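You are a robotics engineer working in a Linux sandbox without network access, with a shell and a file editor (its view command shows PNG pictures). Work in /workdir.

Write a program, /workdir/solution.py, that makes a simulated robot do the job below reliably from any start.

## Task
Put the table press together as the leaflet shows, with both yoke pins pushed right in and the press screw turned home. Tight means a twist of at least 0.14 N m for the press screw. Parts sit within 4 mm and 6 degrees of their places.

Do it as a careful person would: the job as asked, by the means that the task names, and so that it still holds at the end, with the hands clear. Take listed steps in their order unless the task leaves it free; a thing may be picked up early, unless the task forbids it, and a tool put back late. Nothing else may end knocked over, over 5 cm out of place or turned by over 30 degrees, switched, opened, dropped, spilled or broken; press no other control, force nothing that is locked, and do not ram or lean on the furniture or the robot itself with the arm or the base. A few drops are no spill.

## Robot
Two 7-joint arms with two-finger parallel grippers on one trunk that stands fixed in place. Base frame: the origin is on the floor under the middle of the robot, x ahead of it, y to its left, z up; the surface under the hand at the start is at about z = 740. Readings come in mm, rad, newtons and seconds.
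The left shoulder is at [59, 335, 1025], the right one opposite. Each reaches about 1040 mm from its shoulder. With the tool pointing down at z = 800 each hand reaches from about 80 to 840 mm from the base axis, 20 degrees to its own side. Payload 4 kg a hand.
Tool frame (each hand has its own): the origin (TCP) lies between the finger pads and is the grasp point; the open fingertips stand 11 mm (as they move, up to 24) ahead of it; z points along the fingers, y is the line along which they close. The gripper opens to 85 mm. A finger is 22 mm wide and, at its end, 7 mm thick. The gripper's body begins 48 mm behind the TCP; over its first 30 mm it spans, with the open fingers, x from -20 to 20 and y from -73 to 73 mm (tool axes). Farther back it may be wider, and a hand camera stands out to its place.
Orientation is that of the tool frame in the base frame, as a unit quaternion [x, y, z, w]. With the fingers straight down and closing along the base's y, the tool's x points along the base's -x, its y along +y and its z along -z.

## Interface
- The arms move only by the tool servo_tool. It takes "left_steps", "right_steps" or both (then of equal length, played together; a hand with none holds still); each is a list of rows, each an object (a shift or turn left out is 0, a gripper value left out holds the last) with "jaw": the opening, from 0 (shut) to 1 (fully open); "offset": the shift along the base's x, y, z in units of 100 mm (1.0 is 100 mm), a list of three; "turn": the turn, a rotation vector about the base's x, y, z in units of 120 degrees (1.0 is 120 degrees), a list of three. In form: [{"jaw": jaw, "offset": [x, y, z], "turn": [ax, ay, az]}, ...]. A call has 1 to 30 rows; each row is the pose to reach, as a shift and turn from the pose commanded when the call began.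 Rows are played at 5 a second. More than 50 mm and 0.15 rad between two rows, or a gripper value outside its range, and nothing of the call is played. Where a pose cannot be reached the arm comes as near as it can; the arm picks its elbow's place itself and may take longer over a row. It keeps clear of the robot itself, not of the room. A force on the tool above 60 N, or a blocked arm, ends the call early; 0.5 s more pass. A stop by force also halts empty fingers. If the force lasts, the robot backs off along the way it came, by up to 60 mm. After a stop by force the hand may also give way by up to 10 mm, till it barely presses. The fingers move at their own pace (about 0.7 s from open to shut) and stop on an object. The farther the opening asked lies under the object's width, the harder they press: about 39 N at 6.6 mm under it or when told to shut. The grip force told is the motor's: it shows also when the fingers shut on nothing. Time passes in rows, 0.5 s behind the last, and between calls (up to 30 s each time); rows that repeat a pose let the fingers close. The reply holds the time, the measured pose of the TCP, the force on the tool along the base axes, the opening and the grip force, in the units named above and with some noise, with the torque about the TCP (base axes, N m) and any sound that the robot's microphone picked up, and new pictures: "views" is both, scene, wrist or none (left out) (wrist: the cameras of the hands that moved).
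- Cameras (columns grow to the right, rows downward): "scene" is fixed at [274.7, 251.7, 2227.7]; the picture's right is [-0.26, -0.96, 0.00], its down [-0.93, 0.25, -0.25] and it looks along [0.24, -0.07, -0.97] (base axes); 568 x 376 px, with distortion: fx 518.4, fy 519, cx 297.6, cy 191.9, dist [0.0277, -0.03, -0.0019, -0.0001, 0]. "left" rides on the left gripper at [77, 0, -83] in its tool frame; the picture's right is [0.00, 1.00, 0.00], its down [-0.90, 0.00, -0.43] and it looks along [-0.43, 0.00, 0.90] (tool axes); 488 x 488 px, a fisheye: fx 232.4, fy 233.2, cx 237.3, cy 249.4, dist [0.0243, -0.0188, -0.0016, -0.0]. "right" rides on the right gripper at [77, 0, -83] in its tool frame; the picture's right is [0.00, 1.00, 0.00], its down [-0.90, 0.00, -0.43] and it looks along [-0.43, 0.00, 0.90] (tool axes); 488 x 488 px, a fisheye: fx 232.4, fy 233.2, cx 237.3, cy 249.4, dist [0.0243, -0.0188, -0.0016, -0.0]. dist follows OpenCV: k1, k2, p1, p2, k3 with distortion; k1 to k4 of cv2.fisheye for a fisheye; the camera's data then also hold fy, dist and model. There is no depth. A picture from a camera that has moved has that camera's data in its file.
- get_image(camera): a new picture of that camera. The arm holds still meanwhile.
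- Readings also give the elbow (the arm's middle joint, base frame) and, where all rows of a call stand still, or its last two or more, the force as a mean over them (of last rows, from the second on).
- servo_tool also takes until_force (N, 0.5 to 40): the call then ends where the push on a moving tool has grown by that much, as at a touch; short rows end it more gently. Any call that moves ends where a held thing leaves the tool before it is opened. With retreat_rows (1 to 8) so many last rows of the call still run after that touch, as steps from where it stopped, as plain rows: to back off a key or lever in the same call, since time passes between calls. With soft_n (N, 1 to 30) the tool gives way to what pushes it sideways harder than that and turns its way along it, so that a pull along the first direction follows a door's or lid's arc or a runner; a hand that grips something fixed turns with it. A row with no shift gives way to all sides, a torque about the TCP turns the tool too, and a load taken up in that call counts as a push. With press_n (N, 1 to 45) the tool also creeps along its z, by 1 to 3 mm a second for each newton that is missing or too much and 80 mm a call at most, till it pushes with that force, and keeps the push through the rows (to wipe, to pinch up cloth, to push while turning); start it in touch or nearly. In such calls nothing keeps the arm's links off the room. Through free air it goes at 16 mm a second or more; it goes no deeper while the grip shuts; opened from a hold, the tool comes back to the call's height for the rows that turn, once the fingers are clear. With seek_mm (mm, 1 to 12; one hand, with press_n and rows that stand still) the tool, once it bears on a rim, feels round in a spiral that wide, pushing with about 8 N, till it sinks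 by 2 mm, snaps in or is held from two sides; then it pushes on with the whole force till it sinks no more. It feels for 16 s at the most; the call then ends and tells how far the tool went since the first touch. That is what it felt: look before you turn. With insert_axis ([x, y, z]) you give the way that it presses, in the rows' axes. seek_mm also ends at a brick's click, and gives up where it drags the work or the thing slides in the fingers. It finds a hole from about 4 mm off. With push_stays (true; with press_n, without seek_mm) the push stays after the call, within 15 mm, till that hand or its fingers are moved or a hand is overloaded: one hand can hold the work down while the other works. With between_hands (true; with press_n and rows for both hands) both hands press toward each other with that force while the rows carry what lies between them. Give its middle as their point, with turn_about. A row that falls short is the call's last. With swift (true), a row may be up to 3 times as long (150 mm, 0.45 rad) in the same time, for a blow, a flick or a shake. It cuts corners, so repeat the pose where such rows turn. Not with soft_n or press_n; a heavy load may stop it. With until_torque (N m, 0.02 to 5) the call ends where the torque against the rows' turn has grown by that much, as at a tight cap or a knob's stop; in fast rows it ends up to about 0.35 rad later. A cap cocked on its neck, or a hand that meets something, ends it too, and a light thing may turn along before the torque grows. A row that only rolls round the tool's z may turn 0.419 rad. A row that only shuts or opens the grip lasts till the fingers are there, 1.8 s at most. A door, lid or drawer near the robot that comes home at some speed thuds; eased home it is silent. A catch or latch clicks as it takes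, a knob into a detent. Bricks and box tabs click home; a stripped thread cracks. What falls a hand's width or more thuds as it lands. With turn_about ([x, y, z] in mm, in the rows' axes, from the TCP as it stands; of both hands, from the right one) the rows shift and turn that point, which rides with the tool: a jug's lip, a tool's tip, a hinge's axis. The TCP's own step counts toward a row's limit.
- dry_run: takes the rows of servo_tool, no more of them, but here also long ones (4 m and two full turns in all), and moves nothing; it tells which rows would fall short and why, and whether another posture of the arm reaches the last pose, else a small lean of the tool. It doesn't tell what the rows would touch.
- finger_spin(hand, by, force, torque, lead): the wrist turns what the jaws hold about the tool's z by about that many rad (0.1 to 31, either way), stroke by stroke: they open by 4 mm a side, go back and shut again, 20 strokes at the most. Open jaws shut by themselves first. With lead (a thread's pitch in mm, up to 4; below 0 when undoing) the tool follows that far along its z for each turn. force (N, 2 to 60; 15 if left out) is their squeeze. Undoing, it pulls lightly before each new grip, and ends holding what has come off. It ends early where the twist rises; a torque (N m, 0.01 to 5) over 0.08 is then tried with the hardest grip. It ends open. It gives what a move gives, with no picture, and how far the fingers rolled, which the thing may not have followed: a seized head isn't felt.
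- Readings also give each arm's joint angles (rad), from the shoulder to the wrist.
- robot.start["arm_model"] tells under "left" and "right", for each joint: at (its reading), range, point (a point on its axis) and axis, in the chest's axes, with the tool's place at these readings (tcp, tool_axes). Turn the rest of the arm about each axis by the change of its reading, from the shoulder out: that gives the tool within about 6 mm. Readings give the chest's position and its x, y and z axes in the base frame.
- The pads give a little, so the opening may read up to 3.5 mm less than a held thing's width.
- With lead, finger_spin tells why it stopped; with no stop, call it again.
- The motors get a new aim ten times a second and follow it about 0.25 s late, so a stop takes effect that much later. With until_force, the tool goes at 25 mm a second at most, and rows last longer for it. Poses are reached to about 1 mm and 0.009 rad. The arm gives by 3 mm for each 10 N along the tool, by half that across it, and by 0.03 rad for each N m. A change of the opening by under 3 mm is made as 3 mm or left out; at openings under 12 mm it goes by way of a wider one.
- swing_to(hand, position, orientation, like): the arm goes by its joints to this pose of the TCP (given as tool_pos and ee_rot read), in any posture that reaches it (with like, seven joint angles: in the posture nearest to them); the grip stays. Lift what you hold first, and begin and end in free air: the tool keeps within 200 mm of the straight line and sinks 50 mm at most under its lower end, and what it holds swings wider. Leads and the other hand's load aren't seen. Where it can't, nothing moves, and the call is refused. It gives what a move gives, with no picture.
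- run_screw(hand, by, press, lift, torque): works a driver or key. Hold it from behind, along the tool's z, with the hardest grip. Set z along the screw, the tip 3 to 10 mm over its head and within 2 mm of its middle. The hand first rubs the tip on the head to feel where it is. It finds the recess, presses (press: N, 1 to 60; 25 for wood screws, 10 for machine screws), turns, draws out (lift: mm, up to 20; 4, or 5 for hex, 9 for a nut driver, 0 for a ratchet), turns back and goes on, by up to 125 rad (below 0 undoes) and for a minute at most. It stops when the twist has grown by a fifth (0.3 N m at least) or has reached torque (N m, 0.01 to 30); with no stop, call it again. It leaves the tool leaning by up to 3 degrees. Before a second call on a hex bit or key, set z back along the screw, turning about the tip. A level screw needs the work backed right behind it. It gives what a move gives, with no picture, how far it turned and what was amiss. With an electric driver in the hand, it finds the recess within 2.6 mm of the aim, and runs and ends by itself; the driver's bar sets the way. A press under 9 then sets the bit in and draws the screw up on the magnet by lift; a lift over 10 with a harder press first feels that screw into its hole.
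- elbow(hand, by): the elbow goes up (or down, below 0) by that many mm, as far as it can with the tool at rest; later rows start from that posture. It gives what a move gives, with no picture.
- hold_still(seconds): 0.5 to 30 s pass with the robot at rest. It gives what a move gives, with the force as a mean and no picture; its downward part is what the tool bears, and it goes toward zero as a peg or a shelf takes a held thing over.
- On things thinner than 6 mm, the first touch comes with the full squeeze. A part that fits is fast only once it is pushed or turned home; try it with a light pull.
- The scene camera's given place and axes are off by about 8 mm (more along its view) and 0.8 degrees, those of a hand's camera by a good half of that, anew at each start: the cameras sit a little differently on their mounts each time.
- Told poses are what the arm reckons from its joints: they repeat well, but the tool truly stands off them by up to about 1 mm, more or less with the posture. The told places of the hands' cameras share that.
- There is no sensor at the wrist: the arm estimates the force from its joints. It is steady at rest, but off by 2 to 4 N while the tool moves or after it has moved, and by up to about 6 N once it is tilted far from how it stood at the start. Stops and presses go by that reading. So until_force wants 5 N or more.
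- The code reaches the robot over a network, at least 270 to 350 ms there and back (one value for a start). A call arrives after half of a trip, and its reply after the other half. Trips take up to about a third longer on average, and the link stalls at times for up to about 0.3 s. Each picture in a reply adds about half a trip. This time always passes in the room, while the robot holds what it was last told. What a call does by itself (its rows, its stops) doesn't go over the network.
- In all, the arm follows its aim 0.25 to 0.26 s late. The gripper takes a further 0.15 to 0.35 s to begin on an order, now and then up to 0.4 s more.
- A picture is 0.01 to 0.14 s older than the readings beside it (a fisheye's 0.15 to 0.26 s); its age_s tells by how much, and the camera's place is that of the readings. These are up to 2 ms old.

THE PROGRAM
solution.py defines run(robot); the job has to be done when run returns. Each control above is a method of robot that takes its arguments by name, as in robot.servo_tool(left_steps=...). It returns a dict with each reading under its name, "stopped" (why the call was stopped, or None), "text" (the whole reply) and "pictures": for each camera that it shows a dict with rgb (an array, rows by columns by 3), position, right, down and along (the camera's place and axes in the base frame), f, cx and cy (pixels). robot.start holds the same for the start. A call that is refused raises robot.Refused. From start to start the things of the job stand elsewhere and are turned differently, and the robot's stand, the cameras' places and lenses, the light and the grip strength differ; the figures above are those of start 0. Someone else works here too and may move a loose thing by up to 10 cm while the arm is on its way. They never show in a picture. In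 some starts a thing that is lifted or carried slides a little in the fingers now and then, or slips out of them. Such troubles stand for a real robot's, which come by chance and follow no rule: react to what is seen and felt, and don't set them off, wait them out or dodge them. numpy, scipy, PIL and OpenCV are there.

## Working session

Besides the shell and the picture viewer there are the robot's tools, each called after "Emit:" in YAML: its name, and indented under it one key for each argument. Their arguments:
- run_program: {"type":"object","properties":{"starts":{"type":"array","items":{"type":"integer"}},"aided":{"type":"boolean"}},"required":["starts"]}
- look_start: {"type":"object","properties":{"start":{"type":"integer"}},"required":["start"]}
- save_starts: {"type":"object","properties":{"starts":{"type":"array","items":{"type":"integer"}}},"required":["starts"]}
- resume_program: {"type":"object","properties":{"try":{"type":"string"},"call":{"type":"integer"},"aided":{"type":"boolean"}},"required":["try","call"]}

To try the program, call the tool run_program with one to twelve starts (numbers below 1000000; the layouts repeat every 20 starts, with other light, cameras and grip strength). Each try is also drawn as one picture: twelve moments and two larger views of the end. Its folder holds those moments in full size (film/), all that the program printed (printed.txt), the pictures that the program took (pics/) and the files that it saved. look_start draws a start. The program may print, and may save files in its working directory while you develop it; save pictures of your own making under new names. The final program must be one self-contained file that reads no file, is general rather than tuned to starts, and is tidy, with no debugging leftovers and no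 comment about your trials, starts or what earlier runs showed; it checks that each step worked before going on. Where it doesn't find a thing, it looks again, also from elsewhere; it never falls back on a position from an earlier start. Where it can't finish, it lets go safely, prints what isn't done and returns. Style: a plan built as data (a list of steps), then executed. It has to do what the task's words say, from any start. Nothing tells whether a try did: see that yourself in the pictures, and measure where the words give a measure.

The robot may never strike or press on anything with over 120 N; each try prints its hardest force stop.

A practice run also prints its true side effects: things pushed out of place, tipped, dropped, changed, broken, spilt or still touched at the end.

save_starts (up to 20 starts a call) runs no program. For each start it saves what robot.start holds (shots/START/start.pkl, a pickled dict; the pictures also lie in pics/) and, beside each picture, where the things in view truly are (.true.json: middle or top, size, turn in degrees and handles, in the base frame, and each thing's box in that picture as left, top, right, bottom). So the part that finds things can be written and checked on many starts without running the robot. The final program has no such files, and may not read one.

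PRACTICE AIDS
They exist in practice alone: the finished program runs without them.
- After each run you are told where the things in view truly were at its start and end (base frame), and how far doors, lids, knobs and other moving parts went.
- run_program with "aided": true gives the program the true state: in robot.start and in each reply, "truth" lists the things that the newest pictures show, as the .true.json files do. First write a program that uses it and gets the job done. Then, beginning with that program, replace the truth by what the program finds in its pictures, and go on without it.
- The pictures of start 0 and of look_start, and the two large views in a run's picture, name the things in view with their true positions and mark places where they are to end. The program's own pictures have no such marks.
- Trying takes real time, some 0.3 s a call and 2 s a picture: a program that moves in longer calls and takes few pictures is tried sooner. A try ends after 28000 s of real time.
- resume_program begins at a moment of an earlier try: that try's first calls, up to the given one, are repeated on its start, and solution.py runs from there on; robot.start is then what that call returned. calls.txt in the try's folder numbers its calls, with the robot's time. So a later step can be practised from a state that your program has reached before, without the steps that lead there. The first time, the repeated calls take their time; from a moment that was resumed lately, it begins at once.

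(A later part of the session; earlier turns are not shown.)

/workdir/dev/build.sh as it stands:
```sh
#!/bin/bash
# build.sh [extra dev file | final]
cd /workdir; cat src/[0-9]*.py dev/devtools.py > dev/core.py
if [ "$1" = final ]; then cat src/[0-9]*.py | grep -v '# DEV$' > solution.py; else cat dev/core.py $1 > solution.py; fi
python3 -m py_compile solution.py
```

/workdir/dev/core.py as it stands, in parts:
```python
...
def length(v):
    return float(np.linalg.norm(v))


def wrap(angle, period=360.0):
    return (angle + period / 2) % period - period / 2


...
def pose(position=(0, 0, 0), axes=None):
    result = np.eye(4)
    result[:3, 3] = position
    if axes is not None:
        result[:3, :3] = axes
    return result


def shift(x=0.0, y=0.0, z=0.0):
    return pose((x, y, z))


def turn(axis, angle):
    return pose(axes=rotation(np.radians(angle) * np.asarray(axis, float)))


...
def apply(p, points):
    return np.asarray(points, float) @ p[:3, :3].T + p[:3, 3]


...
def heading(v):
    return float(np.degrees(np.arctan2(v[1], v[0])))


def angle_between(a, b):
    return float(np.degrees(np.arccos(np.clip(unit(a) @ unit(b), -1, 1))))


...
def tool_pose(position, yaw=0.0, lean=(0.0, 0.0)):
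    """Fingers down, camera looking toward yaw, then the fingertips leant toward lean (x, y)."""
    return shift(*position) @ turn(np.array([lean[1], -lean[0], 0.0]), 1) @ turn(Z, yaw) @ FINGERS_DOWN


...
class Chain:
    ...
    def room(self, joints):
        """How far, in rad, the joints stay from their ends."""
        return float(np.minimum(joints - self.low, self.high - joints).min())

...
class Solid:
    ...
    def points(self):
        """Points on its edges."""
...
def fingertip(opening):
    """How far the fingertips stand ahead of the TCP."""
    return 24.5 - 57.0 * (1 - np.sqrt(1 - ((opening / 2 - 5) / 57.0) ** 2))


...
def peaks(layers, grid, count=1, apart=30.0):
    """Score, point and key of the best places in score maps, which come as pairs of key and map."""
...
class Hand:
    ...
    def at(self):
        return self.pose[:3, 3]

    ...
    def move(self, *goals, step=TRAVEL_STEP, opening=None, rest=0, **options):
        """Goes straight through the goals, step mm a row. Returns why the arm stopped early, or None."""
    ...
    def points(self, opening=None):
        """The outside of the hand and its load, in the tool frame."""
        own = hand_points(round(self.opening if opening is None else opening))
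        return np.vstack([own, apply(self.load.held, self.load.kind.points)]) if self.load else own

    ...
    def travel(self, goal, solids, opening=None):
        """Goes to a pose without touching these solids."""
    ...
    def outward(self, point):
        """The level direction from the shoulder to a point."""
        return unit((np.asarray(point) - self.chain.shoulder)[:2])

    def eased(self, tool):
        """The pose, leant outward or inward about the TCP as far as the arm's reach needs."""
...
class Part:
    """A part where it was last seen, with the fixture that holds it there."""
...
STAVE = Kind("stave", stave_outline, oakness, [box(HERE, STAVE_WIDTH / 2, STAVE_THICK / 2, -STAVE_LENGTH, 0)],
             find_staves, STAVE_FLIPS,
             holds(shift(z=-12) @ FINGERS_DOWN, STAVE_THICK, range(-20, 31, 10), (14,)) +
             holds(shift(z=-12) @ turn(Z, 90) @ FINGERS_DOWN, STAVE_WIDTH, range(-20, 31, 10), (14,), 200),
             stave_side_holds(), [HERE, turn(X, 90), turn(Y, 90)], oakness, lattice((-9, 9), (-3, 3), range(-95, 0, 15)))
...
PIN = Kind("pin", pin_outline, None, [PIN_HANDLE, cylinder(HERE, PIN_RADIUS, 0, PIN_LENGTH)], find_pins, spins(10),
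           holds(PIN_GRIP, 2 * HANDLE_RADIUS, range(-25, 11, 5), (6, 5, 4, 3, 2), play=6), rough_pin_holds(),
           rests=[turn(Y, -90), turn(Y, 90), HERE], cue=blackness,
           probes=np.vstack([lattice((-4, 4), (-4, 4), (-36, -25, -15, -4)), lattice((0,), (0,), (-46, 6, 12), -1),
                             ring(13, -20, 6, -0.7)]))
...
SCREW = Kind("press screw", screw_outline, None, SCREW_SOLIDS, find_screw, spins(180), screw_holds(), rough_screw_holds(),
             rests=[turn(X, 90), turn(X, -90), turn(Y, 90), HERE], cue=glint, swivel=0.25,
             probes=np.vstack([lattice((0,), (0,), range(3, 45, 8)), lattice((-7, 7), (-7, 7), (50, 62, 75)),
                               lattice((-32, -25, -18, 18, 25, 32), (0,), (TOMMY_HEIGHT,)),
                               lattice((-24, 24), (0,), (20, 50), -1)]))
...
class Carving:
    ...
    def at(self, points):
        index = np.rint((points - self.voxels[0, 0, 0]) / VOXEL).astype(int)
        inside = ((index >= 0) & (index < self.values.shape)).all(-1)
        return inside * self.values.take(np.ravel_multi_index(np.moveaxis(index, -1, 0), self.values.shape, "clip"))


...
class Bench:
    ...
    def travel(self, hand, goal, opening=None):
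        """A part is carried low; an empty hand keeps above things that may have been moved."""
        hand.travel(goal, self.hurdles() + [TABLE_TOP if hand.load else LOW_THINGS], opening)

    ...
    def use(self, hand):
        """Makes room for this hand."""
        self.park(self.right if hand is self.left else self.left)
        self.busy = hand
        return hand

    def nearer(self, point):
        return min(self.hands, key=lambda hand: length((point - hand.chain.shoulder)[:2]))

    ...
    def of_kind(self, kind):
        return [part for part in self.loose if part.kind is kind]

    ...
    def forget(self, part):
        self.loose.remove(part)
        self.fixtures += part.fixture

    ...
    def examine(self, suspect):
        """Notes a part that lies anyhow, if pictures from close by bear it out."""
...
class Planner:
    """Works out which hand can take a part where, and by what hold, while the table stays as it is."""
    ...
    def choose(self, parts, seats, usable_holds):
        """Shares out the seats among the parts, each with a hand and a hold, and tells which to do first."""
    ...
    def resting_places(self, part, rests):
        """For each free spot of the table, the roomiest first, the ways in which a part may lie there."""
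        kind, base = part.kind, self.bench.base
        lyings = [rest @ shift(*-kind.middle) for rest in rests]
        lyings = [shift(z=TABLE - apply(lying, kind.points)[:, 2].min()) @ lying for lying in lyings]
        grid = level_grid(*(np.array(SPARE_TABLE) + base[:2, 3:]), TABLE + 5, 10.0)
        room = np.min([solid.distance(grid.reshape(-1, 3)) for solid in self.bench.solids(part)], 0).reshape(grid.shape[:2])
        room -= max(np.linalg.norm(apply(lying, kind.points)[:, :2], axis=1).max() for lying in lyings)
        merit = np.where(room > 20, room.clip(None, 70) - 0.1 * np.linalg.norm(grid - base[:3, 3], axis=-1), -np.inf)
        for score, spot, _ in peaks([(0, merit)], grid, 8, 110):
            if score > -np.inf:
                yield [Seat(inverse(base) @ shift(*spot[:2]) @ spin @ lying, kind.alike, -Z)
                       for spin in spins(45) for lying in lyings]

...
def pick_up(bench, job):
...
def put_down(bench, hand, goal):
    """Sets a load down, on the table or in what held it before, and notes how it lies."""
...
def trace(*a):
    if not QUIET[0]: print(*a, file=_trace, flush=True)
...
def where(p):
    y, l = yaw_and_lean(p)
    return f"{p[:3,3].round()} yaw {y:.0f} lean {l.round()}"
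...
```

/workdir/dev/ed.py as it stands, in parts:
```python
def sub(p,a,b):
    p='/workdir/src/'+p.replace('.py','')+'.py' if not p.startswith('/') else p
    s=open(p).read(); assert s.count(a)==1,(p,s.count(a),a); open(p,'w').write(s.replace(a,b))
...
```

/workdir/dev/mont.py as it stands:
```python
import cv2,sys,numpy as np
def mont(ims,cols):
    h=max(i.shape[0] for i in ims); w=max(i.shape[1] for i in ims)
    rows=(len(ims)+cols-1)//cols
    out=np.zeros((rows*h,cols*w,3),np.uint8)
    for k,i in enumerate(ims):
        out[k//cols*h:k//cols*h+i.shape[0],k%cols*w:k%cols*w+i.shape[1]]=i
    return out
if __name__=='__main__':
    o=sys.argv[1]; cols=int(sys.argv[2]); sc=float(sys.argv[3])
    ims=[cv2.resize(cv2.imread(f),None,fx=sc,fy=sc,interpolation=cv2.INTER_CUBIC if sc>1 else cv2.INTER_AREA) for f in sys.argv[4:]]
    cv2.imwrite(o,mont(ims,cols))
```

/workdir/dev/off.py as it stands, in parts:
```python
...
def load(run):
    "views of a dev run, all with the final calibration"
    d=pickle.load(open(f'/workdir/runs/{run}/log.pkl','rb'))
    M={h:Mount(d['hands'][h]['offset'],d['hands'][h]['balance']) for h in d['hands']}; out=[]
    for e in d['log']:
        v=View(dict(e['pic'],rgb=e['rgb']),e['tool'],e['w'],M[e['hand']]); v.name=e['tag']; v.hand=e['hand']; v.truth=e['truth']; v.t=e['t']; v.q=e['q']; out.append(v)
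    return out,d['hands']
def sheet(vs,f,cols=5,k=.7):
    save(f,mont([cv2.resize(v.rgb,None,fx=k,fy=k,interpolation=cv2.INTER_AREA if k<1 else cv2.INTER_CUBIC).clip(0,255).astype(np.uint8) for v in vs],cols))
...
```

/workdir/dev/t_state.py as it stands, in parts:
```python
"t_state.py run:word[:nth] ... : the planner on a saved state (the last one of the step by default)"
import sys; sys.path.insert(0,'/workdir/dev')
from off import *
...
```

```bash
cd /workdir && cat dev/ed.py && cat > /tmp/e.py <<'EOF'
import sys; sys.path.insert(0,'/workdir/dev')
from ed import *
sub('75_jobs','''        merit = np.where(room > 20, room.clip(None, 70) - 0.1 * np.linalg.norm(grid - base[:3, 3], axis=-1), -np.inf)
        for score, spot, _ in peaks([(0, merit)], grid, 8, 110):''','''        way = np.linalg.norm(grid - base[:3, 3], axis=-1) + np.linalg.norm(grid - part.middle, axis=-1)
        for score, spot, _ in peaks([(0, np.where(room > 12, room.clip(None, 60) - 0.07 * way, -np.inf))], grid, 14, 100):''')
sub('75_jobs','the roomiest first','the roomy and near ones first')
EOF
python3 /tmp/e.py && dev/build.sh && OMP_NUM_THREADS=1 timeout 500 python3 dev/t_state.py "023_start76:the nut" "023_start81:the nut" "022_start64:pin 2"
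cat > /tmp/drag.py <<'EOF'

SKIP = ("stand", "put the", "push pin", "turn the")
def EXTRA(bench):
    n = int(abs(bench.robot.start["left_tool_pos"][0] * 10)) % 3
    force = (4, 7, 12)[n]
    for kind in (PIN, SCREW, STAVE):
        P = Planner(bench); job = None
        for part in bench.of_kind(kind):
            if kind is SCREW and abs(part.pose[2, 2]) < 0.3: break
            for places in P.resting_places(part, kind.rests[1:2] if kind is STAVE else kind.rests[:1]):
                job = job or P.choose([part], places, kind.holds + kind.rough_holds)
        if job:
            pick_up(bench, job); put_down(bench, job.hand, Part(kind, job.home))
        for angle in (0, 180, 90):
            parts = [p for p in bench.of_kind(kind) if not p.fixture and abs(p.pose[2, 2]) < 0.3]
            if not parts: break
            part = parts[-1]
            hand = bench.use(bench.nearer(part.middle))
            spot = apply(part.pose, {PIN: (0, 0, -20), SCREW: (0, 0, 58), STAVE: (0, 0, -50)}[kind]); spot[2] = part.points[:, 2].max()
            way = turn(Z, heading(part.pose[:3, 2]) + angle)[:3, 0]
            ahead = heading(hand.outward(spot)) + hand.side * 165
            tool = hand.eased(tool_pose(spot + fingertip(0) * Z, ahead + wrap(heading(way) - ahead, 180)))
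            bench.travel(hand, shift(z=40) @ tool, 0)
            hand.move(shift(z=8) @ tool, step=12)
            hand.move(shift(z=-5) @ tool, step=2.2, until_force=5)
            z0 = hand.at[2]
            st = hand.move(shift(*(35 * way)) @ hand.pose, step=3, press_n=force)
            trace("DRAG", kind.name, angle, force, "touch", round(z0 - tool[2, 3], 1), "end", (hand.at - tool[:3, 3]).round(1), hand.force, st)
            hand.move(shift(z=50) @ hand.pose, step=12)
            bench.forget(part)
            if bench.examine(Part(kind, shift(*(17 * way)) @ part.pose)):
                new = bench.loose[-1]
                trace("MOVED", kind.name, angle, force, round((new.middle - part.middle) @ way), round(length(new.middle - part.middle)), round(angle_between(new.pose[:3, 2], part.pose[:3, 2])))
EOF
dev/build.sh /tmp/drag.py
```

```text
def sub(p,a,b):
    p='/workdir/src/'+p.replace('.py','')+'.py' if not p.startswith('/') else p
    s=open(p).read(); assert s.count(a)==1,(p,s.count(a),a); open(p,'w').write(s.replace(a,b))
def between(p,a,z,b):
    "replace from the start of a up to the start of z (z None: to the end)"
    p='/workdir/src/'+p.replace('.py','')+'.py' if not p.startswith('/') else p
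    s=open(p).read(); assert s.count(a)==1,(p,s.count(a),a); i=s.index(a); j=len(s) if z is None else s.index(z,i+1)
    open(p,'w').write(s[:i]+b+s[j:])
023_start76 press screw [ 242. -372.  752.] base [489. 119.] axis [-0.22 -0.98 -0.01] takes [0, 0, 0, 8] 15s detour r c240 h80 w11 [ 752. -288.  766.] yaw 168 lean [-0.  0.] -> [ 570. -120.  767.] yaw -45 lean [-0.  0.]
023_start81 press screw [  48. -392.  753.] base [489. 169.] axis [-0.81  0.59 -0.  ] takes [0, 0, 0, 0] 0s NONE
022_start64 pin [-68.  80. 746.] base [489. 221.] axis [0.6 0.8 0. ] takes [0, 0, 0, 0] 1s NONE
```

Emit:
run_program:
  starts: [76,64,65,66,67,68]

```text
start 76: the program ran to its end; ended at 713 s after 218 calls; force stops 0; side effects: none; picture: runs/024_start76/film.png
truly, at the start (base frame, mm): oak stave middle [372.0, 328.0, 796.0], turned -95.0 degrees; oak stave middle [414.0, 325.0, 796.0], turned -95.0 degrees; oak stave middle [455.0, 321.0, 796.0], turned -95.0 degrees; oak stave middle [497.0, 318.0, 796.0], turned -95.0 degrees; oak stave middle [539.0, 314.0, 796.0], turned -95.0 degrees; oak stave middle [581.0, 311.0, 796.0], turned -95.0 degrees; oak stave middle [451.0, -95.0, 796.0], turned -70.0 degrees; oak stave middle [490.0, -80.0, 796.0], turned -70.0 degrees; oak stave middle [529.0, -66.0, 796.0], turned -70.0 degrees; oak stave middle [569.0, -51.0, 796.0], turned -70.0 degrees; oak stave middle [608.0, -37.0, 796.0], turned -70.0 degrees; oak stave middle [648.0, -23.0, 796.0], turned -70.0 degrees; yoke pin middle [444.0, -177.0, 758.0], turned -107.0 degrees; yoke pin middle [431.0, -219.0, 758.0], turned -107.0 degrees; top hoop middle [453.0, 580.0, 749.0], turned 9.0 degrees; pressing plate middle [626.0, 450.0, 787.0], turned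 -104.0 degrees
truly, at the end (base frame, mm): oak stave middle [372.0, 328.0, 796.0], turned -95.0 degrees; oak stave middle [455.0, 321.0, 796.0], turned -95.0 degrees; oak stave middle [497.0, 318.0, 796.0], turned -95.0 degrees; oak stave middle [539.0, 314.0, 796.0], turned -95.0 degrees; oak stave middle [581.0, 311.0, 796.0], turned -95.0 degrees; oak stave middle [451.0, -95.0, 796.0], turned -70.0 degrees; oak stave middle [490.0, -80.0, 796.0], turned -70.0 degrees; oak stave middle [530.0, -66.0, 796.0], turned -70.0 degrees; oak stave middle [569.0, -52.0, 796.0], turned -70.0 degrees; oak stave middle [707.0, 311.0, 752.0], turned 19.0 degrees; oak stave middle [712.0, 229.0, 745.0], turned -4.0 degrees; yoke pin middle [444.0, -177.0, 758.0], turned -107.0 degrees; yoke pin middle [689.0, 97.0, 748.0], turned -43.0 degrees; top hoop middle [453.0, 580.0, 749.0], turned 9.0 degrees; pressing plate middle [626.0, 450.0, 787.0], turned -104.0 degrees; press yoke middle [519.0, -328.0, 833.0], turned -5.0 degrees
the press is assembled

start 64: the program ran to its end; ended at 470 s after 144 calls; force stops 0; side effects: none; picture: runs/024_start64/film.png
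truly, at the start (base frame, mm): oak stave middle [437.0, 416.0, 796.0], turned -94.0 degrees; oak stave middle [479.0, 413.0, 796.0], turned -94.0 degrees; oak stave middle [521.0, 410.0, 796.0], turned -94.0 degrees; oak stave middle [563.0, 407.0, 796.0], turned -94.0 degrees; oak stave middle [605.0, 404.0, 796.0], turned -94.0 degrees; oak stave middle [646.0, 401.0, 796.0], turned -94.0 degrees; oak stave middle [380.0, -11.0, 796.0], turned -80.0 degrees; oak stave middle [422.0, -4.0, 796.0], turned -80.0 degrees; oak stave middle [463.0, 4.0, 796.0], turned -80.0 degrees; oak stave middle [504.0, 11.0, 796.0], turned -80.0 degrees; oak stave middle [546.0, 18.0, 796.0], turned -80.0 degrees; oak stave middle [587.0, 26.0, 796.0], turned -80.0 degrees; yoke pin middle [459.0, -87.0, 758.0], turned -82.0 degrees; yoke pin middle [465.0, -131.0, 758.0], turned -82.0 degrees; top hoop middle [408.0, 617.0, 749.0], turned -153.0 degrees; pressing plate middle [608.0, 540.0, 787.0], turned -109.0 degrees
truly, at the end (base frame, mm): oak stave middle [437.0, 416.0, 796.0], turned -94.0 degrees; oak stave middle [479.0, 413.0, 796.0], turned -94.0 degrees; oak stave middle [521.0, 410.0, 796.0], turned -94.0 degrees; oak stave middle [563.0, 407.0, 796.0], turned -94.0 degrees; oak stave middle [605.0, 404.0, 796.0], turned -94.0 degrees; oak stave middle [646.0, 401.0, 796.0], turned -94.0 degrees; oak stave middle [380.0, -11.0, 796.0], turned -80.0 degrees; oak stave middle [422.0, -4.0, 796.0], turned -80.0 degrees; oak stave middle [463.0, 4.0, 796.0], turned -80.0 degrees; oak stave middle [504.0, 11.0, 796.0], turned -80.0 degrees; oak stave middle [546.0, 18.0, 796.0], turned -80.0 degrees; oak stave middle [587.0, 26.0, 796.0], turned -80.0 degrees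; yoke pin middle [459.0, -87.0, 758.0], turned -83.0 degrees; yoke pin middle [657.0, 133.0, 748.0], turned -91.0 degrees; top hoop middle [408.0, 617.0, 749.0], turned -153.0 degrees; pressing plate middle [608.0, 540.0, 787.0], turned -109.0 degrees
extra: the right arm cannot follow to [768. -32. 840.]
not done: extra

start 65: the program ran to its end; ended at 319 s after 101 calls; force stops 0; side effects: none; picture: runs/024_start65/film.png
truly, at the start (base frame, mm): oak stave middle [369.0, 265.0, 796.0], turned -88.0 degrees; oak stave middle [411.0, 267.0, 796.0], turned -88.0 degrees; oak stave middle [453.0, 269.0, 796.0], turned -88.0 degrees; oak stave middle [495.0, 271.0, 796.0], turned -88.0 degrees; oak stave middle [537.0, 272.0, 796.0], turned -88.0 degrees; oak stave middle [579.0, 274.0, 796.0], turned -88.0 degrees; oak stave middle [417.0, -142.0, 796.0], turned -95.0 degrees; oak stave middle [459.0, -145.0, 796.0], turned -95.0 degrees; oak stave middle [501.0, -149.0, 796.0], turned -95.0 degrees; oak stave middle [543.0, -152.0, 796.0], turned -95.0 degrees; oak stave middle [585.0, -155.0, 796.0], turned -95.0 degrees; oak stave middle [626.0, -159.0, 796.0], turned -95.0 degrees; yoke pin middle [400.0, -238.0, 758.0], turned -99.0 degrees; yoke pin middle [393.0, -281.0, 758.0], turned -99.0 degrees; top hoop middle [552.0, 440.0, 749.0], turned 160.0 degrees; pressing plate middle [626.0, 77.0, 787.0], turned 104.0 degrees
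truly, at the end (base frame, mm): oak stave middle [369.0, 265.0, 796.0], turned -88.0 degrees; oak stave middle [411.0, 267.0, 796.0], turned -88.0 degrees; oak stave middle [453.0, 269.0, 796.0], turned -88.0 degrees; oak stave middle [495.0, 271.0, 796.0], turned -88.0 degrees; oak stave middle [537.0, 272.0, 796.0], turned -88.0 degrees; oak stave middle [579.0, 274.0, 796.0], turned -88.0 degrees; oak stave middle [417.0, -142.0, 796.0], turned -95.0 degrees; oak stave middle [459.0, -145.0, 796.0], turned -95.0 degrees; oak stave middle [501.0, -149.0, 796.0], turned -95.0 degrees; oak stave middle [543.0, -152.0, 796.0], turned -95.0 degrees; oak stave middle [585.0, -155.0, 796.0], turned -95.0 degrees; oak stave middle [626.0, -159.0, 796.0], turned -95.0 degrees; yoke pin middle [720.0, -45.0, 748.0], turned 46.0 degrees; yoke pin middle [393.0, -280.0, 758.0], turned -99.0 degrees; top hoop middle [552.0, 440.0, 749.0], turned 160.0 degrees; pressing plate middle [626.0, 77.0, 787.0], turned 104.0 degrees
extra: the right arm cannot follow to [720. -12. 824.]
not done: extra

start 66: the program ran to its end; ended at 484 s after 144 calls; force stops 0; side effects: screw block was pushed out of place; picture: runs/024_start66/film.png
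truly, at the start (base frame, mm): oak stave middle [413.0, 464.0, 796.0], turned -100.0 degrees; oak stave middle [455.0, 457.0, 796.0], turned -100.0 degrees; oak stave middle [496.0, 450.0, 796.0], turned -100.0 degrees; oak stave middle [538.0, 442.0, 796.0], turned -100.0 degrees; oak stave middle [579.0, 435.0, 796.0], turned -100.0 degrees; oak stave middle [620.0, 427.0, 796.0], turned -100.0 degrees; oak stave middle [423.0, 3.0, 796.0], turned -87.0 degrees; oak stave middle [465.0, 5.0, 796.0], turned -87.0 degrees; oak stave middle [507.0, 7.0, 796.0], turned -87.0 degrees; oak stave middle [549.0, 9.0, 796.0], turned -87.0 degrees; oak stave middle [591.0, 11.0, 796.0], turned -87.0 degrees; oak stave middle [633.0, 14.0, 796.0], turned -87.0 degrees; yoke pin middle [467.0, -92.0, 758.0], turned -110.0 degrees; yoke pin middle [451.0, -133.0, 758.0], turned -110.0 degrees; top hoop middle [440.0, 671.0, 749.0], turned 130.0 degrees; pressing plate middle [662.0, 258.0, 787.0], turned 76.0 degrees
truly, at the end (base frame, mm): oak stave middle [413.0, 464.0, 796.0], turned -100.0 degrees; oak stave middle [455.0, 457.0, 796.0], turned -100.0 degrees; oak stave middle [496.0, 450.0, 796.0], turned -100.0 degrees; oak stave middle [538.0, 442.0, 796.0], turned -100.0 degrees; oak stave middle [579.0, 435.0, 796.0], turned -100.0 degrees; oak stave middle [620.0, 427.0, 796.0], turned -100.0 degrees; oak stave middle [423.0, 3.0, 796.0], turned -87.0 degrees; oak stave middle [465.0, 5.0, 796.0], turned -87.0 degrees; oak stave middle [507.0, 7.0, 796.0], turned -87.0 degrees; oak stave middle [549.0, 9.0, 796.0], turned -87.0 degrees; oak stave middle [591.0, 11.0, 796.0], turned -87.0 degrees; oak stave middle [633.0, 14.0, 796.0], turned -87.0 degrees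; yoke pin middle [589.0, -132.0, 748.0], turned -90.0 degrees; yoke pin middle [451.0, -133.0, 758.0], turned -110.0 degrees; top hoop middle [440.0, 671.0, 749.0], turned 130.0 degrees; pressing plate middle [662.0, 258.0, 787.0], turned 76.0 degrees
extra: the left arm cannot follow to [788.  -2. 839.]
not done: extra

start 67: the program ran to its end; ended at 329 s after 102 calls; force stops 0; side effects: none; picture: runs/024_start67/film.png
truly, at the start (base frame, mm): oak stave middle [505.0, 386.0, 796.0], turned -94.0 degrees; oak stave middle [547.0, 384.0, 796.0], turned -94.0 degrees; oak stave middle [589.0, 381.0, 796.0], turned -94.0 degrees; oak stave middle [631.0, 378.0, 796.0], turned -94.0 degrees; oak stave middle [673.0, 375.0, 796.0], turned -94.0 degrees; oak stave middle [715.0, 373.0, 796.0], turned -94.0 degrees; oak stave middle [470.0, -51.0, 796.0], turned -91.0 degrees; oak stave middle [512.0, -52.0, 796.0], turned -91.0 degrees; oak stave middle [553.0, -53.0, 796.0], turned -91.0 degrees; oak stave middle [595.0, -54.0, 796.0], turned -91.0 degrees; oak stave middle [637.0, -55.0, 796.0], turned -91.0 degrees; oak stave middle [679.0, -56.0, 796.0], turned -91.0 degrees; yoke pin middle [535.0, -147.0, 758.0], turned -117.0 degrees; yoke pin middle [515.0, -187.0, 758.0], turned -117.0 degrees; top hoop middle [572.0, 554.0, 749.0], turned 122.0 degrees; pressing plate middle [762.0, 564.0, 787.0], turned -104.0 degrees
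truly, at the end (base frame, mm): oak stave middle [505.0, 386.0, 796.0], turned -94.0 degrees; oak stave middle [547.0, 384.0, 796.0], turned -94.0 degrees; oak stave middle [589.0, 381.0, 796.0], turned -94.0 degrees; oak stave middle [631.0, 378.0, 796.0], turned -94.0 degrees; oak stave middle [673.0, 375.0, 796.0], turned -94.0 degrees; oak stave middle [715.0, 373.0, 796.0], turned -94.0 degrees; oak stave middle [470.0, -51.0, 796.0], turned -91.0 degrees; oak stave middle [512.0, -52.0, 796.0], turned -91.0 degrees; oak stave middle [553.0, -53.0, 796.0], turned -91.0 degrees; oak stave middle [595.0, -54.0, 796.0], turned -91.0 degrees; oak stave middle [637.0, -55.0, 796.0], turned -91.0 degrees; oak stave middle [679.0, -56.0, 796.0], turned -91.0 degrees; yoke pin middle [535.0, -148.0, 758.0], turned -117.0 degrees; yoke pin middle [786.0, 150.0, 748.0], turned 134.0 degrees; top hoop middle [572.0, 554.0, 749.0], turned 122.0 degrees; pressing plate middle [762.0, 564.0, 787.0], turned -104.0 degrees
extra: the left arm cannot follow to [815. 144. 821.]
not done: extra

start 68: the program ran to its end; ended at 311 s after 101 calls; force stops 0; side effects: none; picture: runs/024_start68/film.png
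truly, at the start (base frame, mm): oak stave middle [422.0, 277.0, 796.0], turned -91.0 degrees; oak stave middle [464.0, 276.0, 796.0], turned -91.0 degrees; oak stave middle [506.0, 276.0, 796.0], turned -91.0 degrees; oak stave middle [548.0, 275.0, 796.0], turned -91.0 degrees; oak stave middle [590.0, 275.0, 796.0], turned -91.0 degrees; oak stave middle [632.0, 274.0, 796.0], turned -91.0 degrees; oak stave middle [452.0, -170.0, 796.0], turned -92.0 degrees; oak stave middle [494.0, -172.0, 796.0], turned -92.0 degrees; oak stave middle [536.0, -173.0, 796.0], turned -92.0 degrees; oak stave middle [578.0, -175.0, 796.0], turned -92.0 degrees; oak stave middle [620.0, -177.0, 796.0], turned -92.0 degrees; oak stave middle [662.0, -178.0, 796.0], turned -92.0 degrees; yoke pin middle [463.0, -259.0, 758.0], turned -112.0 degrees; yoke pin middle [447.0, -300.0, 758.0], turned -112.0 degrees; top hoop middle [442.0, 446.0, 749.0], turned 101.0 degrees; pressing plate middle [651.0, 477.0, 787.0], turned 55.0 degrees
truly, at the end (base frame, mm): oak stave middle [422.0, 277.0, 796.0], turned -91.0 degrees; oak stave middle [464.0, 276.0, 796.0], turned -91.0 degrees; oak stave middle [506.0, 276.0, 796.0], turned -91.0 degrees; oak stave middle [548.0, 275.0, 796.0], turned -91.0 degrees; oak stave middle [590.0, 275.0, 796.0], turned -91.0 degrees; oak stave middle [632.0, 274.0, 796.0], turned -91.0 degrees; oak stave middle [452.0, -170.0, 796.0], turned -92.0 degrees; oak stave middle [494.0, -172.0, 796.0], turned -92.0 degrees; oak stave middle [536.0, -173.0, 796.0], turned -92.0 degrees; oak stave middle [578.0, -175.0, 796.0], turned -92.0 degrees; oak stave middle [620.0, -177.0, 796.0], turned -92.0 degrees; oak stave middle [662.0, -178.0, 796.0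], turned -92.0 degrees; yoke pin middle [464.0, -259.0, 758.0], turned -113.0 degrees; yoke pin middle [715.0, -58.0, 748.0], turned -134.0 degrees; top hoop middle [442.0, 446.0, 749.0], turned 101.0 degrees; pressing plate middle [651.0, 477.0, 787.0], turned 55.0 degrees
extra: the right arm cannot follow to [727. -21. 815.]
not done: extra
```

```bash
cd /workdir && for d in runs/024_*; do echo == $d; grep -E "DRAG|MOVED|TROUBLE|STOP|SHORT|CRASH" $d/trace.txt | cut -c1-200; done
```

```text
== runs/024_start64
DRAG pin 0 12 touch -1.8 end [-30.3   0.3  -1.9] [ 4.7 -1.  11.2] None
MOVED pin 0 12 34 34 0
DRAG pin 180 12 touch -1.9 end [35.4 -2.1 -2.2] [-3.2 -1.  11.5] None
MOVED pin 180 12 35 35 0
DRAG pin 90 12 touch -1.6 end [ -0.3 -34.7 -12.4] [ 0.3 -0.5  0.6] None
MOVED pin 90 12 12 12 0
DRAG press screw 0 12 touch -0.2 end [ 14.3 -27.4  -0.6] [-1.5  4.1 11.3] None
MOVED press screw 0 12 36 37 2
DRAG press screw 180 12 touch -1.7 end [-8.1 31.3 -2. ] [-0.5 -3.4 10.7] None
MOVED press screw 180 12 34 34 1
DRAG press screw 90 12 touch -0.2 end [32.9 10.7 -0.4] [ 0.7 -0.6 10. ] None
TROUBLE extra the right arm cannot follow to [768. -32. 840.]
== runs/024_start65
DRAG pin 0 7 touch -0.6 end [ 25.5 -21.9  -0.7] [-3.3  3.   7.6] None
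MOVED pin 0 7 34 34 0
DRAG pin 180 7 touch -0.7 end [-22.7  23.4  -1.3] [ 2.7 -2.1  5.9] None
MOVED pin 180 7 36 36 1
DRAG pin 90 7 touch -0.8 end [17.3 20.7 -6.1] [0.1 0.2 0.1] None
TROUBLE extra the right arm cannot follow to [720. -12. 824.]
== runs/024_start66
DRAG pin 0 12 touch -0.4 end [-30.5   0.8  -0.9] [ 3.2 -1.3 11.4] None
MOVED pin 0 12 36 36 1
DRAG pin 180 12 touch -0.3 end [35.4  2.2 -0.9] [-5.6  0.  12.1] None
MOVED pin 180 12 35 35 0
DRAG pin 90 12 touch -0.6 end [  3.  -34.3  -1.3] [-3.7 -0.7 11.6] None
MOVED pin 90 12 27 27 0
DRAG press screw 0 12 touch -0.1 end [  0.9 -34.5  -1.1] [-2.   2.5 12.3] None
MOVED press screw 0 12 34 34 1
DRAG press screw 180 12 touch 0.1 end [ 5.3 34.   0. ] [-3.2 -4.4 11.7] None
MOVED press screw 180 12 35 35 0
DRAG press screw 90 12 touch -0.8 end [40.1  0.5 -0.7] [ 1.   3.8 10.8] None
TROUBLE extra the left arm cannot follow to [788.  -2. 839.]
== runs/024_start67
DRAG pin 0 7 touch -0.2 end [-22.8 -26.2  -1. ] [-0.5  0.6  6.9] None
MOVED pin 0 7 35 35 0
DRAG pin 180 7 touch -0.8 end [26.6 24.4 -0.9] [-2.9 -0.1  6.6] None
MOVED pin 180 7 36 36 0
DRAG pin 90 7 touch 0.1 end [ 22.6 -22.8  -9.4] [-1.6 -2.   1.2] None
TROUBLE extra the left arm cannot follow to [815. 144. 821.]
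== runs/024_start68
DRAG pin 0 12 touch -0.9 end [ 25.8 -21.6  -1.2] [-3.2  4.1 12.3] None
MOVED pin 0 12 35 35 0
DRAG pin 180 12 touch -0.6 end [-20.9  25.4  -1. ] [ 2.9 -1.7 14.2] None
MOVED pin 180 12 34 34 1
DRAG pin 90 12 touch -0.8 end [ 22.6  25.  -15.1] [ 2.  -1.6 -0.5] None
TROUBLE extra the right arm cannot follow to [727. -21. 815.]
== runs/024_start76
DRAG pin 0 7 touch 0.0 end [-21.3 -23.9  -0.6] [1.9 0.8 8.1] None
MOVED pin 0 7 36 36 0
DRAG pin 180 7 touch -0.2 end [25.  23.  -0.6] [-3.7 -4.   6.6] None
MOVED pin 180 7 35 37 4
DRAG pin 90 7 touch -2.6 end [ 25.  -24.7  -9.9] [-1.8  1.1  0. ] None
MOVED pin 90 7 -2 2 4
DRAG press screw 0 7 touch -0.0 end [ -5.8 -34.1  -0.1] [-0.2  0.9  9.1] None
MOVED press screw 0 7 36 36 2
DRAG press screw 180 7 touch -1.4 end [ 8.5 31.2 -1.5] [-0.1 -3.3  8.3] None
MOVED press screw 180 7 34 34 1
DRAG press screw 90 7 touch -0.5 end [34.7 -6.6 -0.6] [-0.8 -0.2  7.6] None
DRAG stave 0 7 touch 0.7 end [-0.2 32.6  0.8] [-1.8 -3.8  7.1] None
MOVED stave 0 7 -1 8 177
DRAG stave 180 7 touch 8.6 end [ 2.4 31.4  8.7] [ 0.2 -6.1  7.1] None
MOVED stave 180 7 18 18 3
DRAG stave 90 7 touch -2.2 end [ 35.9  -1.2 -10.3] [-3.  -2.6  6.7] None
MOVED stave 90 7 23 24 175
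```

```bash
cd /workdir && tail -n 42 runs/024_start76/trace.txt | cut -c1-210; echo; tail -n 32 runs/024_start66/trace.txt | cut -c1-210; grep -n "block" runs/024_start66/trace.txt | cut -c1-200
```

```text
     stray pin 0.72/278 [682. 105. 748.] 0.72/278 [682. 105. 748.] 0.72/278 [682. 105. 748.]
  stray found pin [682. 105. 748.] [-0.7  -0.72  0.  ]
DRAG pin 0 7 touch 0.0 end [-21.3 -23.9  -0.6] [1.9 0.8 8.1] None
     stray pin 0.73/280 [657.  80. 748.] 0.73/280 [657.  80. 748.] 0.73/277 [657.  80. 748.]
  stray found pin [657.  80. 748.] [-0.7  -0.72  0.  ]
MOVED pin 0 7 36 36 0
DRAG pin 180 7 touch -0.2 end [25.  23.  -0.6] [-3.7 -4.   6.6] None
     stray pin 0.77/287 [691.  95. 748.] 0.71/268 [691.  95. 748.] 0.71/268 [691.  95. 748.]
  stray found pin [691.  95. 748.] [-0.69 -0.72 -0.06]
MOVED pin 180 7 35 37 4
DRAG pin 90 7 touch -2.6 end [ 25.  -24.7  -9.9] [-1.8  1.1  0. ] None
     stray pin 0.83/313 [690.  96. 748.] 0.83/313 [690.  96. 748.] 0.82/312 [690.  96. 748.]
  stray found pin [690.  96. 748.] [-0.68 -0.73  0.  ]
MOVED pin 90 7 -2 2 4
DRAG press screw 0 7 touch -0.0 end [ -5.8 -34.1  -0.1] [-0.2  0.9  9.1] None
     stray press screw 0.54/438 [ 722. -288.  753.] 0.53/435 [ 722. -288.  753.] 0.53/432 [ 722. -288.  753.]
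  stray found press screw [ 722. -288.  753.] [-0.2  -0.98 -0.01]
MOVED press screw 0 7 36 36 2
DRAG press screw 180 7 touch -1.4 end [ 8.5 31.2 -1.5] [-0.1 -3.3  8.3] None
     stray press screw 0.40/352 [ 730. -254.  753.] 0.40/352 [ 730. -254.  753.] 0.40/346 [ 730. -254.  753.]
  stray found press screw [ 730. -254.  753.] [-0.19 -0.98 -0.  ]
MOVED press screw 180 7 34 34 1
DRAG press screw 90 7 touch -0.5 end [34.7 -6.6 -0.6] [-0.8 -0.2  7.6] None
     stray press screw 0.35/303 [ 767. -262.  753.] 0.35/303 [ 767. -262.  753.] 0.29/271 [ 767. -259.  757.]
  pre #50 0.69 31 [-1.7 -2.3  0. ] [ 0.   0.  -0.2]
  at [-0.16  0.29  0.49] [-2.4 -2.2 -1.2]
  down [-0.09  0.52 -0.12] [1.1 0.5 1.1]
     stray stave 0.62/146 [693. 231. 756.] 0.62/146 [693. 231. 756.] 0.62/146 [693. 231. 756.]
  stray found stave [693. 231. 756.] [-0.06  1.    0.  ]
DRAG stave 0 7 touch 0.7 end [-0.2 32.6  0.8] [-1.8 -3.8  7.1] None
     stray stave 0.53/124 [690. 230. 748.] 0.47/109 [690. 232. 751.] 0.39/92 [696. 267. 754.]
  stray found stave [690. 230. 748.] [ 0.01 -1.    0.  ]
MOVED stave 0 7 -1 8 177
DRAG stave 180 7 touch 8.6 end [ 2.4 31.4  8.7] [ 0.2 -6.1  7.1] None
     stray stave 0.45/105 [690. 248. 751.] 0.44/104 [690. 248. 750.] 0.36/84 [690. 253. 749.]
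  stray found stave [690. 248. 751.] [-0.   -1.   -0.05]
MOVED stave 180 7 18 18 3
DRAG stave 90 7 touch -2.2 end [ 35.9  -1.2 -10.3] [-3.  -2.6  6.7] None
     stray stave 0.45/109 [713. 244. 746.] 0.43/101 [714. 240. 746.] 0.42/101 [714. 244. 749.]
  stray found stave [713. 244. 746.] [0.06 1.   0.  ]
MOVED stave 90 7 23 24 175
END real 838 cpu 140

     block 0.32 [607. -96.] 0.29 [623.  16.] 0.15 [ 607. -155.] 0.06 [858. 150.] 0.19 [589. -37.] 0.18 [577.  58.]
     screw 0.43/0.46 [747.  55. 753.] 0.25/0.38 [592. 139. 743.]U 0.29/0.25 [637. -85. 743.]U
  found press screw [747.  55. 753.] [-0.07 -1.   -0.  ]
STEP extra 141 call 46
  pre #21 0.53 48 [ 0.  -0.9 -1.3] [1.4 0.  0. ]
  at [ 0.14 -0.4   0.22] [-0.1  1.5  0. ]
  down [-0.26  0.5   0.14] [-0.8  0.1  0. ]
     stray pin 0.61/249 [ 588. -104.  748.] 0.61/249 [ 588. -104.  748.] 0.63/262 [ 589. -104.  748.]
  stray found pin [ 588. -104.  748.] [-1.  0.  0.]
DRAG pin 0 12 touch -0.4 end [-30.5   0.8  -0.9] [ 3.2 -1.3 11.4] None
     stray pin 0.72/280 [ 552. -104.  748.] 0.72/280 [ 552. -104.  748.] 0.72/280 [ 552. -104.  748.]
  stray found pin [ 552. -104.  748.] [-1.   -0.02  0.  ]
MOVED pin 0 12 36 36 1
DRAG pin 180 12 touch -0.3 end [35.4  2.2 -0.9] [-5.6  0.  12.1] None
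     stray pin 0.67/269 [ 587. -104.  748.] 0.67/269 [ 587. -104.  748.] 0.66/263 [ 587. -104.  748.]
  stray found pin [ 587. -104.  748.] [-1.   -0.02 -0.  ]
MOVED pin 180 12 35 35 0
DRAG pin 90 12 touch -0.6 end [  3.  -34.3  -1.3] [-3.7 -0.7 11.6] None
     stray pin 0.65/265 [ 589. -131.  748.] 0.65/265 [ 589. -131.  748.] 0.69/280 [ 590. -131.  748.]
  stray found pin [ 589. -131.  748.] [-1.   -0.02  0.  ]
MOVED pin 90 12 27 27 0
DRAG press screw 0 12 touch -0.1 end [  0.9 -34.5  -1.1] [-2.   2.5 12.3] None
     stray press screw 0.40/344 [744. -19. 753.] 0.40/344 [744. -19. 753.] 0.40/343 [744. -19. 753.]
  stray found press screw [744. -19. 753.] [-0.06 -1.   -0.  ]
MOVED press screw 0 12 34 34 1
DRAG press screw 180 12 touch 0.1 end [ 5.3 34.   0. ] [-3.2 -4.4 11.7] None
     stray press screw 0.44/371 [749.  16. 753.] 0.44/371 [749.  16. 753.] 0.44/371 [749.  16. 753.]
  stray found press screw [749.  16. 753.] [-0.07 -1.   -0.  ]
MOVED press screw 180 12 35 35 0
DRAG press screw 90 12 touch -0.8 end [40.1  0.5 -0.7] [ 1.   3.8 10.8] None
TROUBLE extra the left arm cannot follow to [788.  -2. 839.]
END real 547 cpu 87
18:     block 0.67 [594. -99.] 0.32 [507.   9.] 0.38 [591.  14.] 0.47 [ 632. -215.] 0.18 [ 432. -271.] 0.42 [460. -87.]
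19:  found block [594. -99. 740.] [0. 0. 1.]
32:     block 0.32 [607. -96.] 0.29 [623.  16.] 0.15 [ 607. -155.] 0.06 [858. 150.] 0.19 [589. -37.] 0.18 [577.  58.]
```

View /workdir/runs/024_start66/film.png

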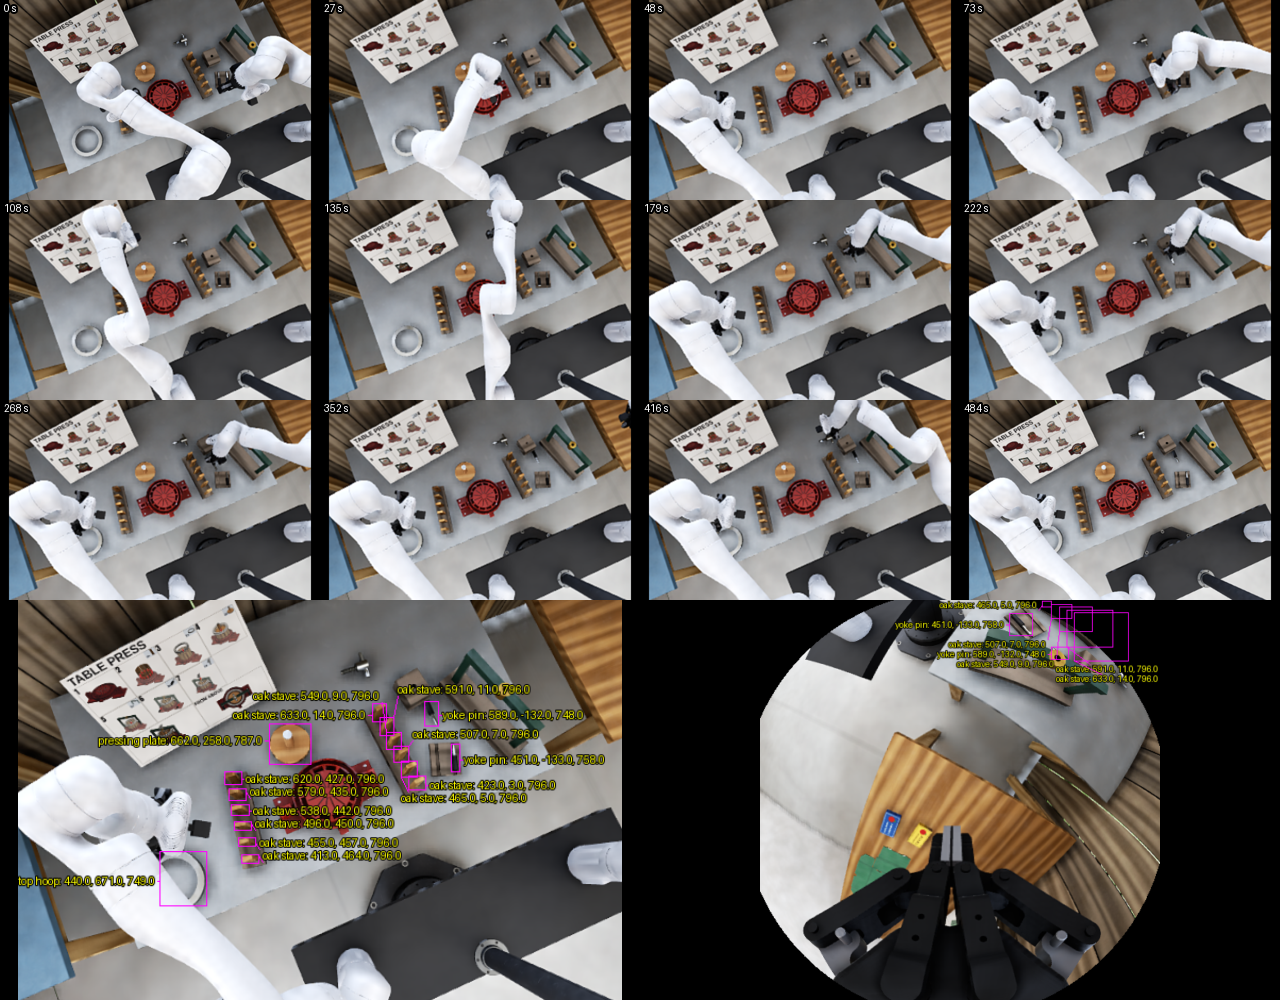

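View /workdir/runs/024_start76/film.png

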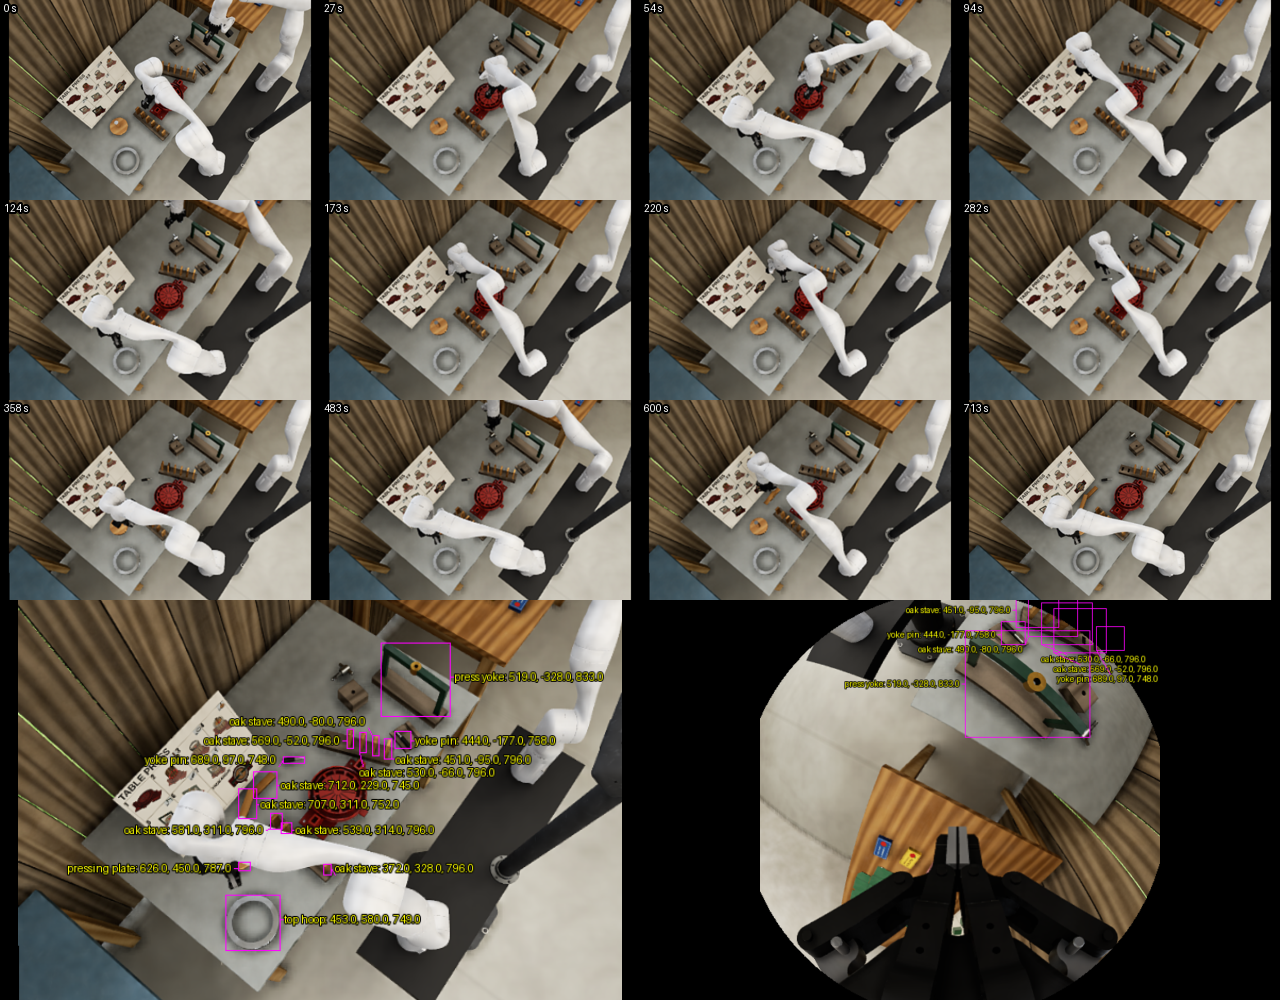

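```bash
cd /workdir && for d in runs/022_* runs/023_*; do echo $d $(grep -E "found block|^     block" $d/trace.txt | sed -E 's/     block ([0-9.]+ \[[^]]*\]).*/b \1/; s/  found block (\[[^]]*\]).*/F\1/' | tr '\n' ' '); done
```

```text
runs/022_start64 b 0.52 [598. -99.] F[598. -99. 740.]
runs/022_start65 b 0.53 [ 581. -253.] F[ 581. -253. 740.] b 0.24 [ 459. -150.] F[ 600. -250. 740.]
runs/022_start66 b 0.62 [595. -99.] F[595. -99. 740.] b 0.27 [612. 16.] F[604. -96. 740.]
runs/022_start67 b 0.65 [ 696. -150.] F[ 696. -150. 740.] b 0.33 [ 685. -136.]
runs/022_start68 b 0.64 [ 627. -299.] F[ 627. -299. 740.]
runs/022_start69 b 0.51 [ 553. -249.] F[ 553. -249. 740.] b 0.32 [ 566. -250.]
runs/022_start70 b 0.57 [ 550. -201.] F[ 550. -201. 740.] b 0.25 [582. -93.] F[ 581. -201. 740.]
runs/022_start71 b 0.69 [ 593. -151.] F[ 593. -151. 740.]
runs/022_start72 b 0.69 [ 694. -249.] F[ 694. -249. 740.] b 0.32 [ 712. -248.]
runs/022_start73 b 0.65 [ 501. -150.] F[ 501. -150. 740.] b 0.38 [485. -20.] F[ 487. -164. 740.]
runs/022_start74 b 0.56 [ 677. -251.] F[ 677. -251. 740.]
runs/022_start75 b 0.57 [ 644. -201.] F[ 644. -201. 740.] b 0.54 [ 663. -201.] F[ 663. -201. 740.]
runs/023_start76 b 0.70 [ 673. -209.] F[ 673. -209. 740.] b 0.62 [ 678. -210.] F[ 678. -210. 740.]
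runs/023_start77 b 0.71 [ 558. -272.] F[ 558. -272. 740.] b 0.61 [ 558. -272.] F[ 558. -272. 740.]
runs/023_start78 b 0.60 [ 543. -201.] F[ 543. -201. 740.] b 0.41 [ 546. -187.] F[ 546. -187. 740.]
runs/023_start79 b 0.65 [ 559. -163.] F[ 559. -163. 740.] b 0.35 [491. -36.] F[ 568. -163. 740.]
runs/023_start80 b 0.58 [ 807. -120.] F[ 807. -120. 740.] b 0.67 [ 818. -119.] F[ 818. -119. 740.]
runs/023_start81 b 0.50 [ 569. -151.] F[ 569. -151. 740.] b 0.26 [ 446. -156.] F[ 589. -154. 740.]
runs/023_start82 b 0.53 [ 554. -251.] F[ 554. -251. 740.] b 0.24 [ 643. -340.] F[ 547. -251. 740.]
runs/023_start83 b 0.59 [ 699. -149.] F[ 699. -149. 740.] b 0.20 [665. -38.] F[ 686. -148. 740.]
runs/023_start86 b 0.66 [595. -98.] F[595. -98. 740.] b 0.29 [607. -97.]
runs/023_start90 b 0.58 [ 526. -200.] F[ 526. -200. 740.]
runs/023_start91 b 0.68 [ 595. -149.] F[ 595. -149. 740.]
runs/023_start93 b 0.60 [ 499. -149.] F[ 499. -149. 740.] b 0.35 [484. -18.] F[ 486. -149. 740.]
```

```bash
cd /workdir && cat > /tmp/a.py <<'EOF'
import sys; sys.path.insert(0,'/workdir/dev')
from off import *
vs,h=load('024_start76')
print([(i,v.name,v.hand[0],round(v.t)) for i,v in enumerate(vs)][44:58])
sheet(vs[49:55],'/workdir/v/a.png',3,1.0)
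d=json.load(open('/workdir/shots/16/pics/000_scene.true.json')); print({t['name'] for t in d['things']})
EOF
OMP_NUM_THREADS=1 python3 /tmp/a.py; sed -n '/^5[0-9][0-9]\|stave/p' runs/024_start76/printed.txt | head; grep -n -E "SOUND|STOP" runs/024_start76/trace.txt | cut -c1-200
```

```text
[(44, 'examine press screw', 'r', 438), (45, 'examine press screw', 'r', 444), (46, 'examine press screw', 'r', 474), (47, 'examine press screw', 'r', 479), (48, 'examine press screw', 'r', 484), (49, 'examine press screw', 'r', 490), (50, 'pre stave', 'l', 518), (51, 'examine stave', 'l', 552), (52, 'examine stave', 'l', 558), (53, 'examine stave', 'l', 563), (54, 'examine stave', 'l', 568), (55, 'examine stave', 'l', 596), (56, 'examine stave', 'l', 601), (57, 'examine stave', 'l', 606)]
{'yoke pin', 'oak stave', 'pressing plate', 'top hoop'}
```

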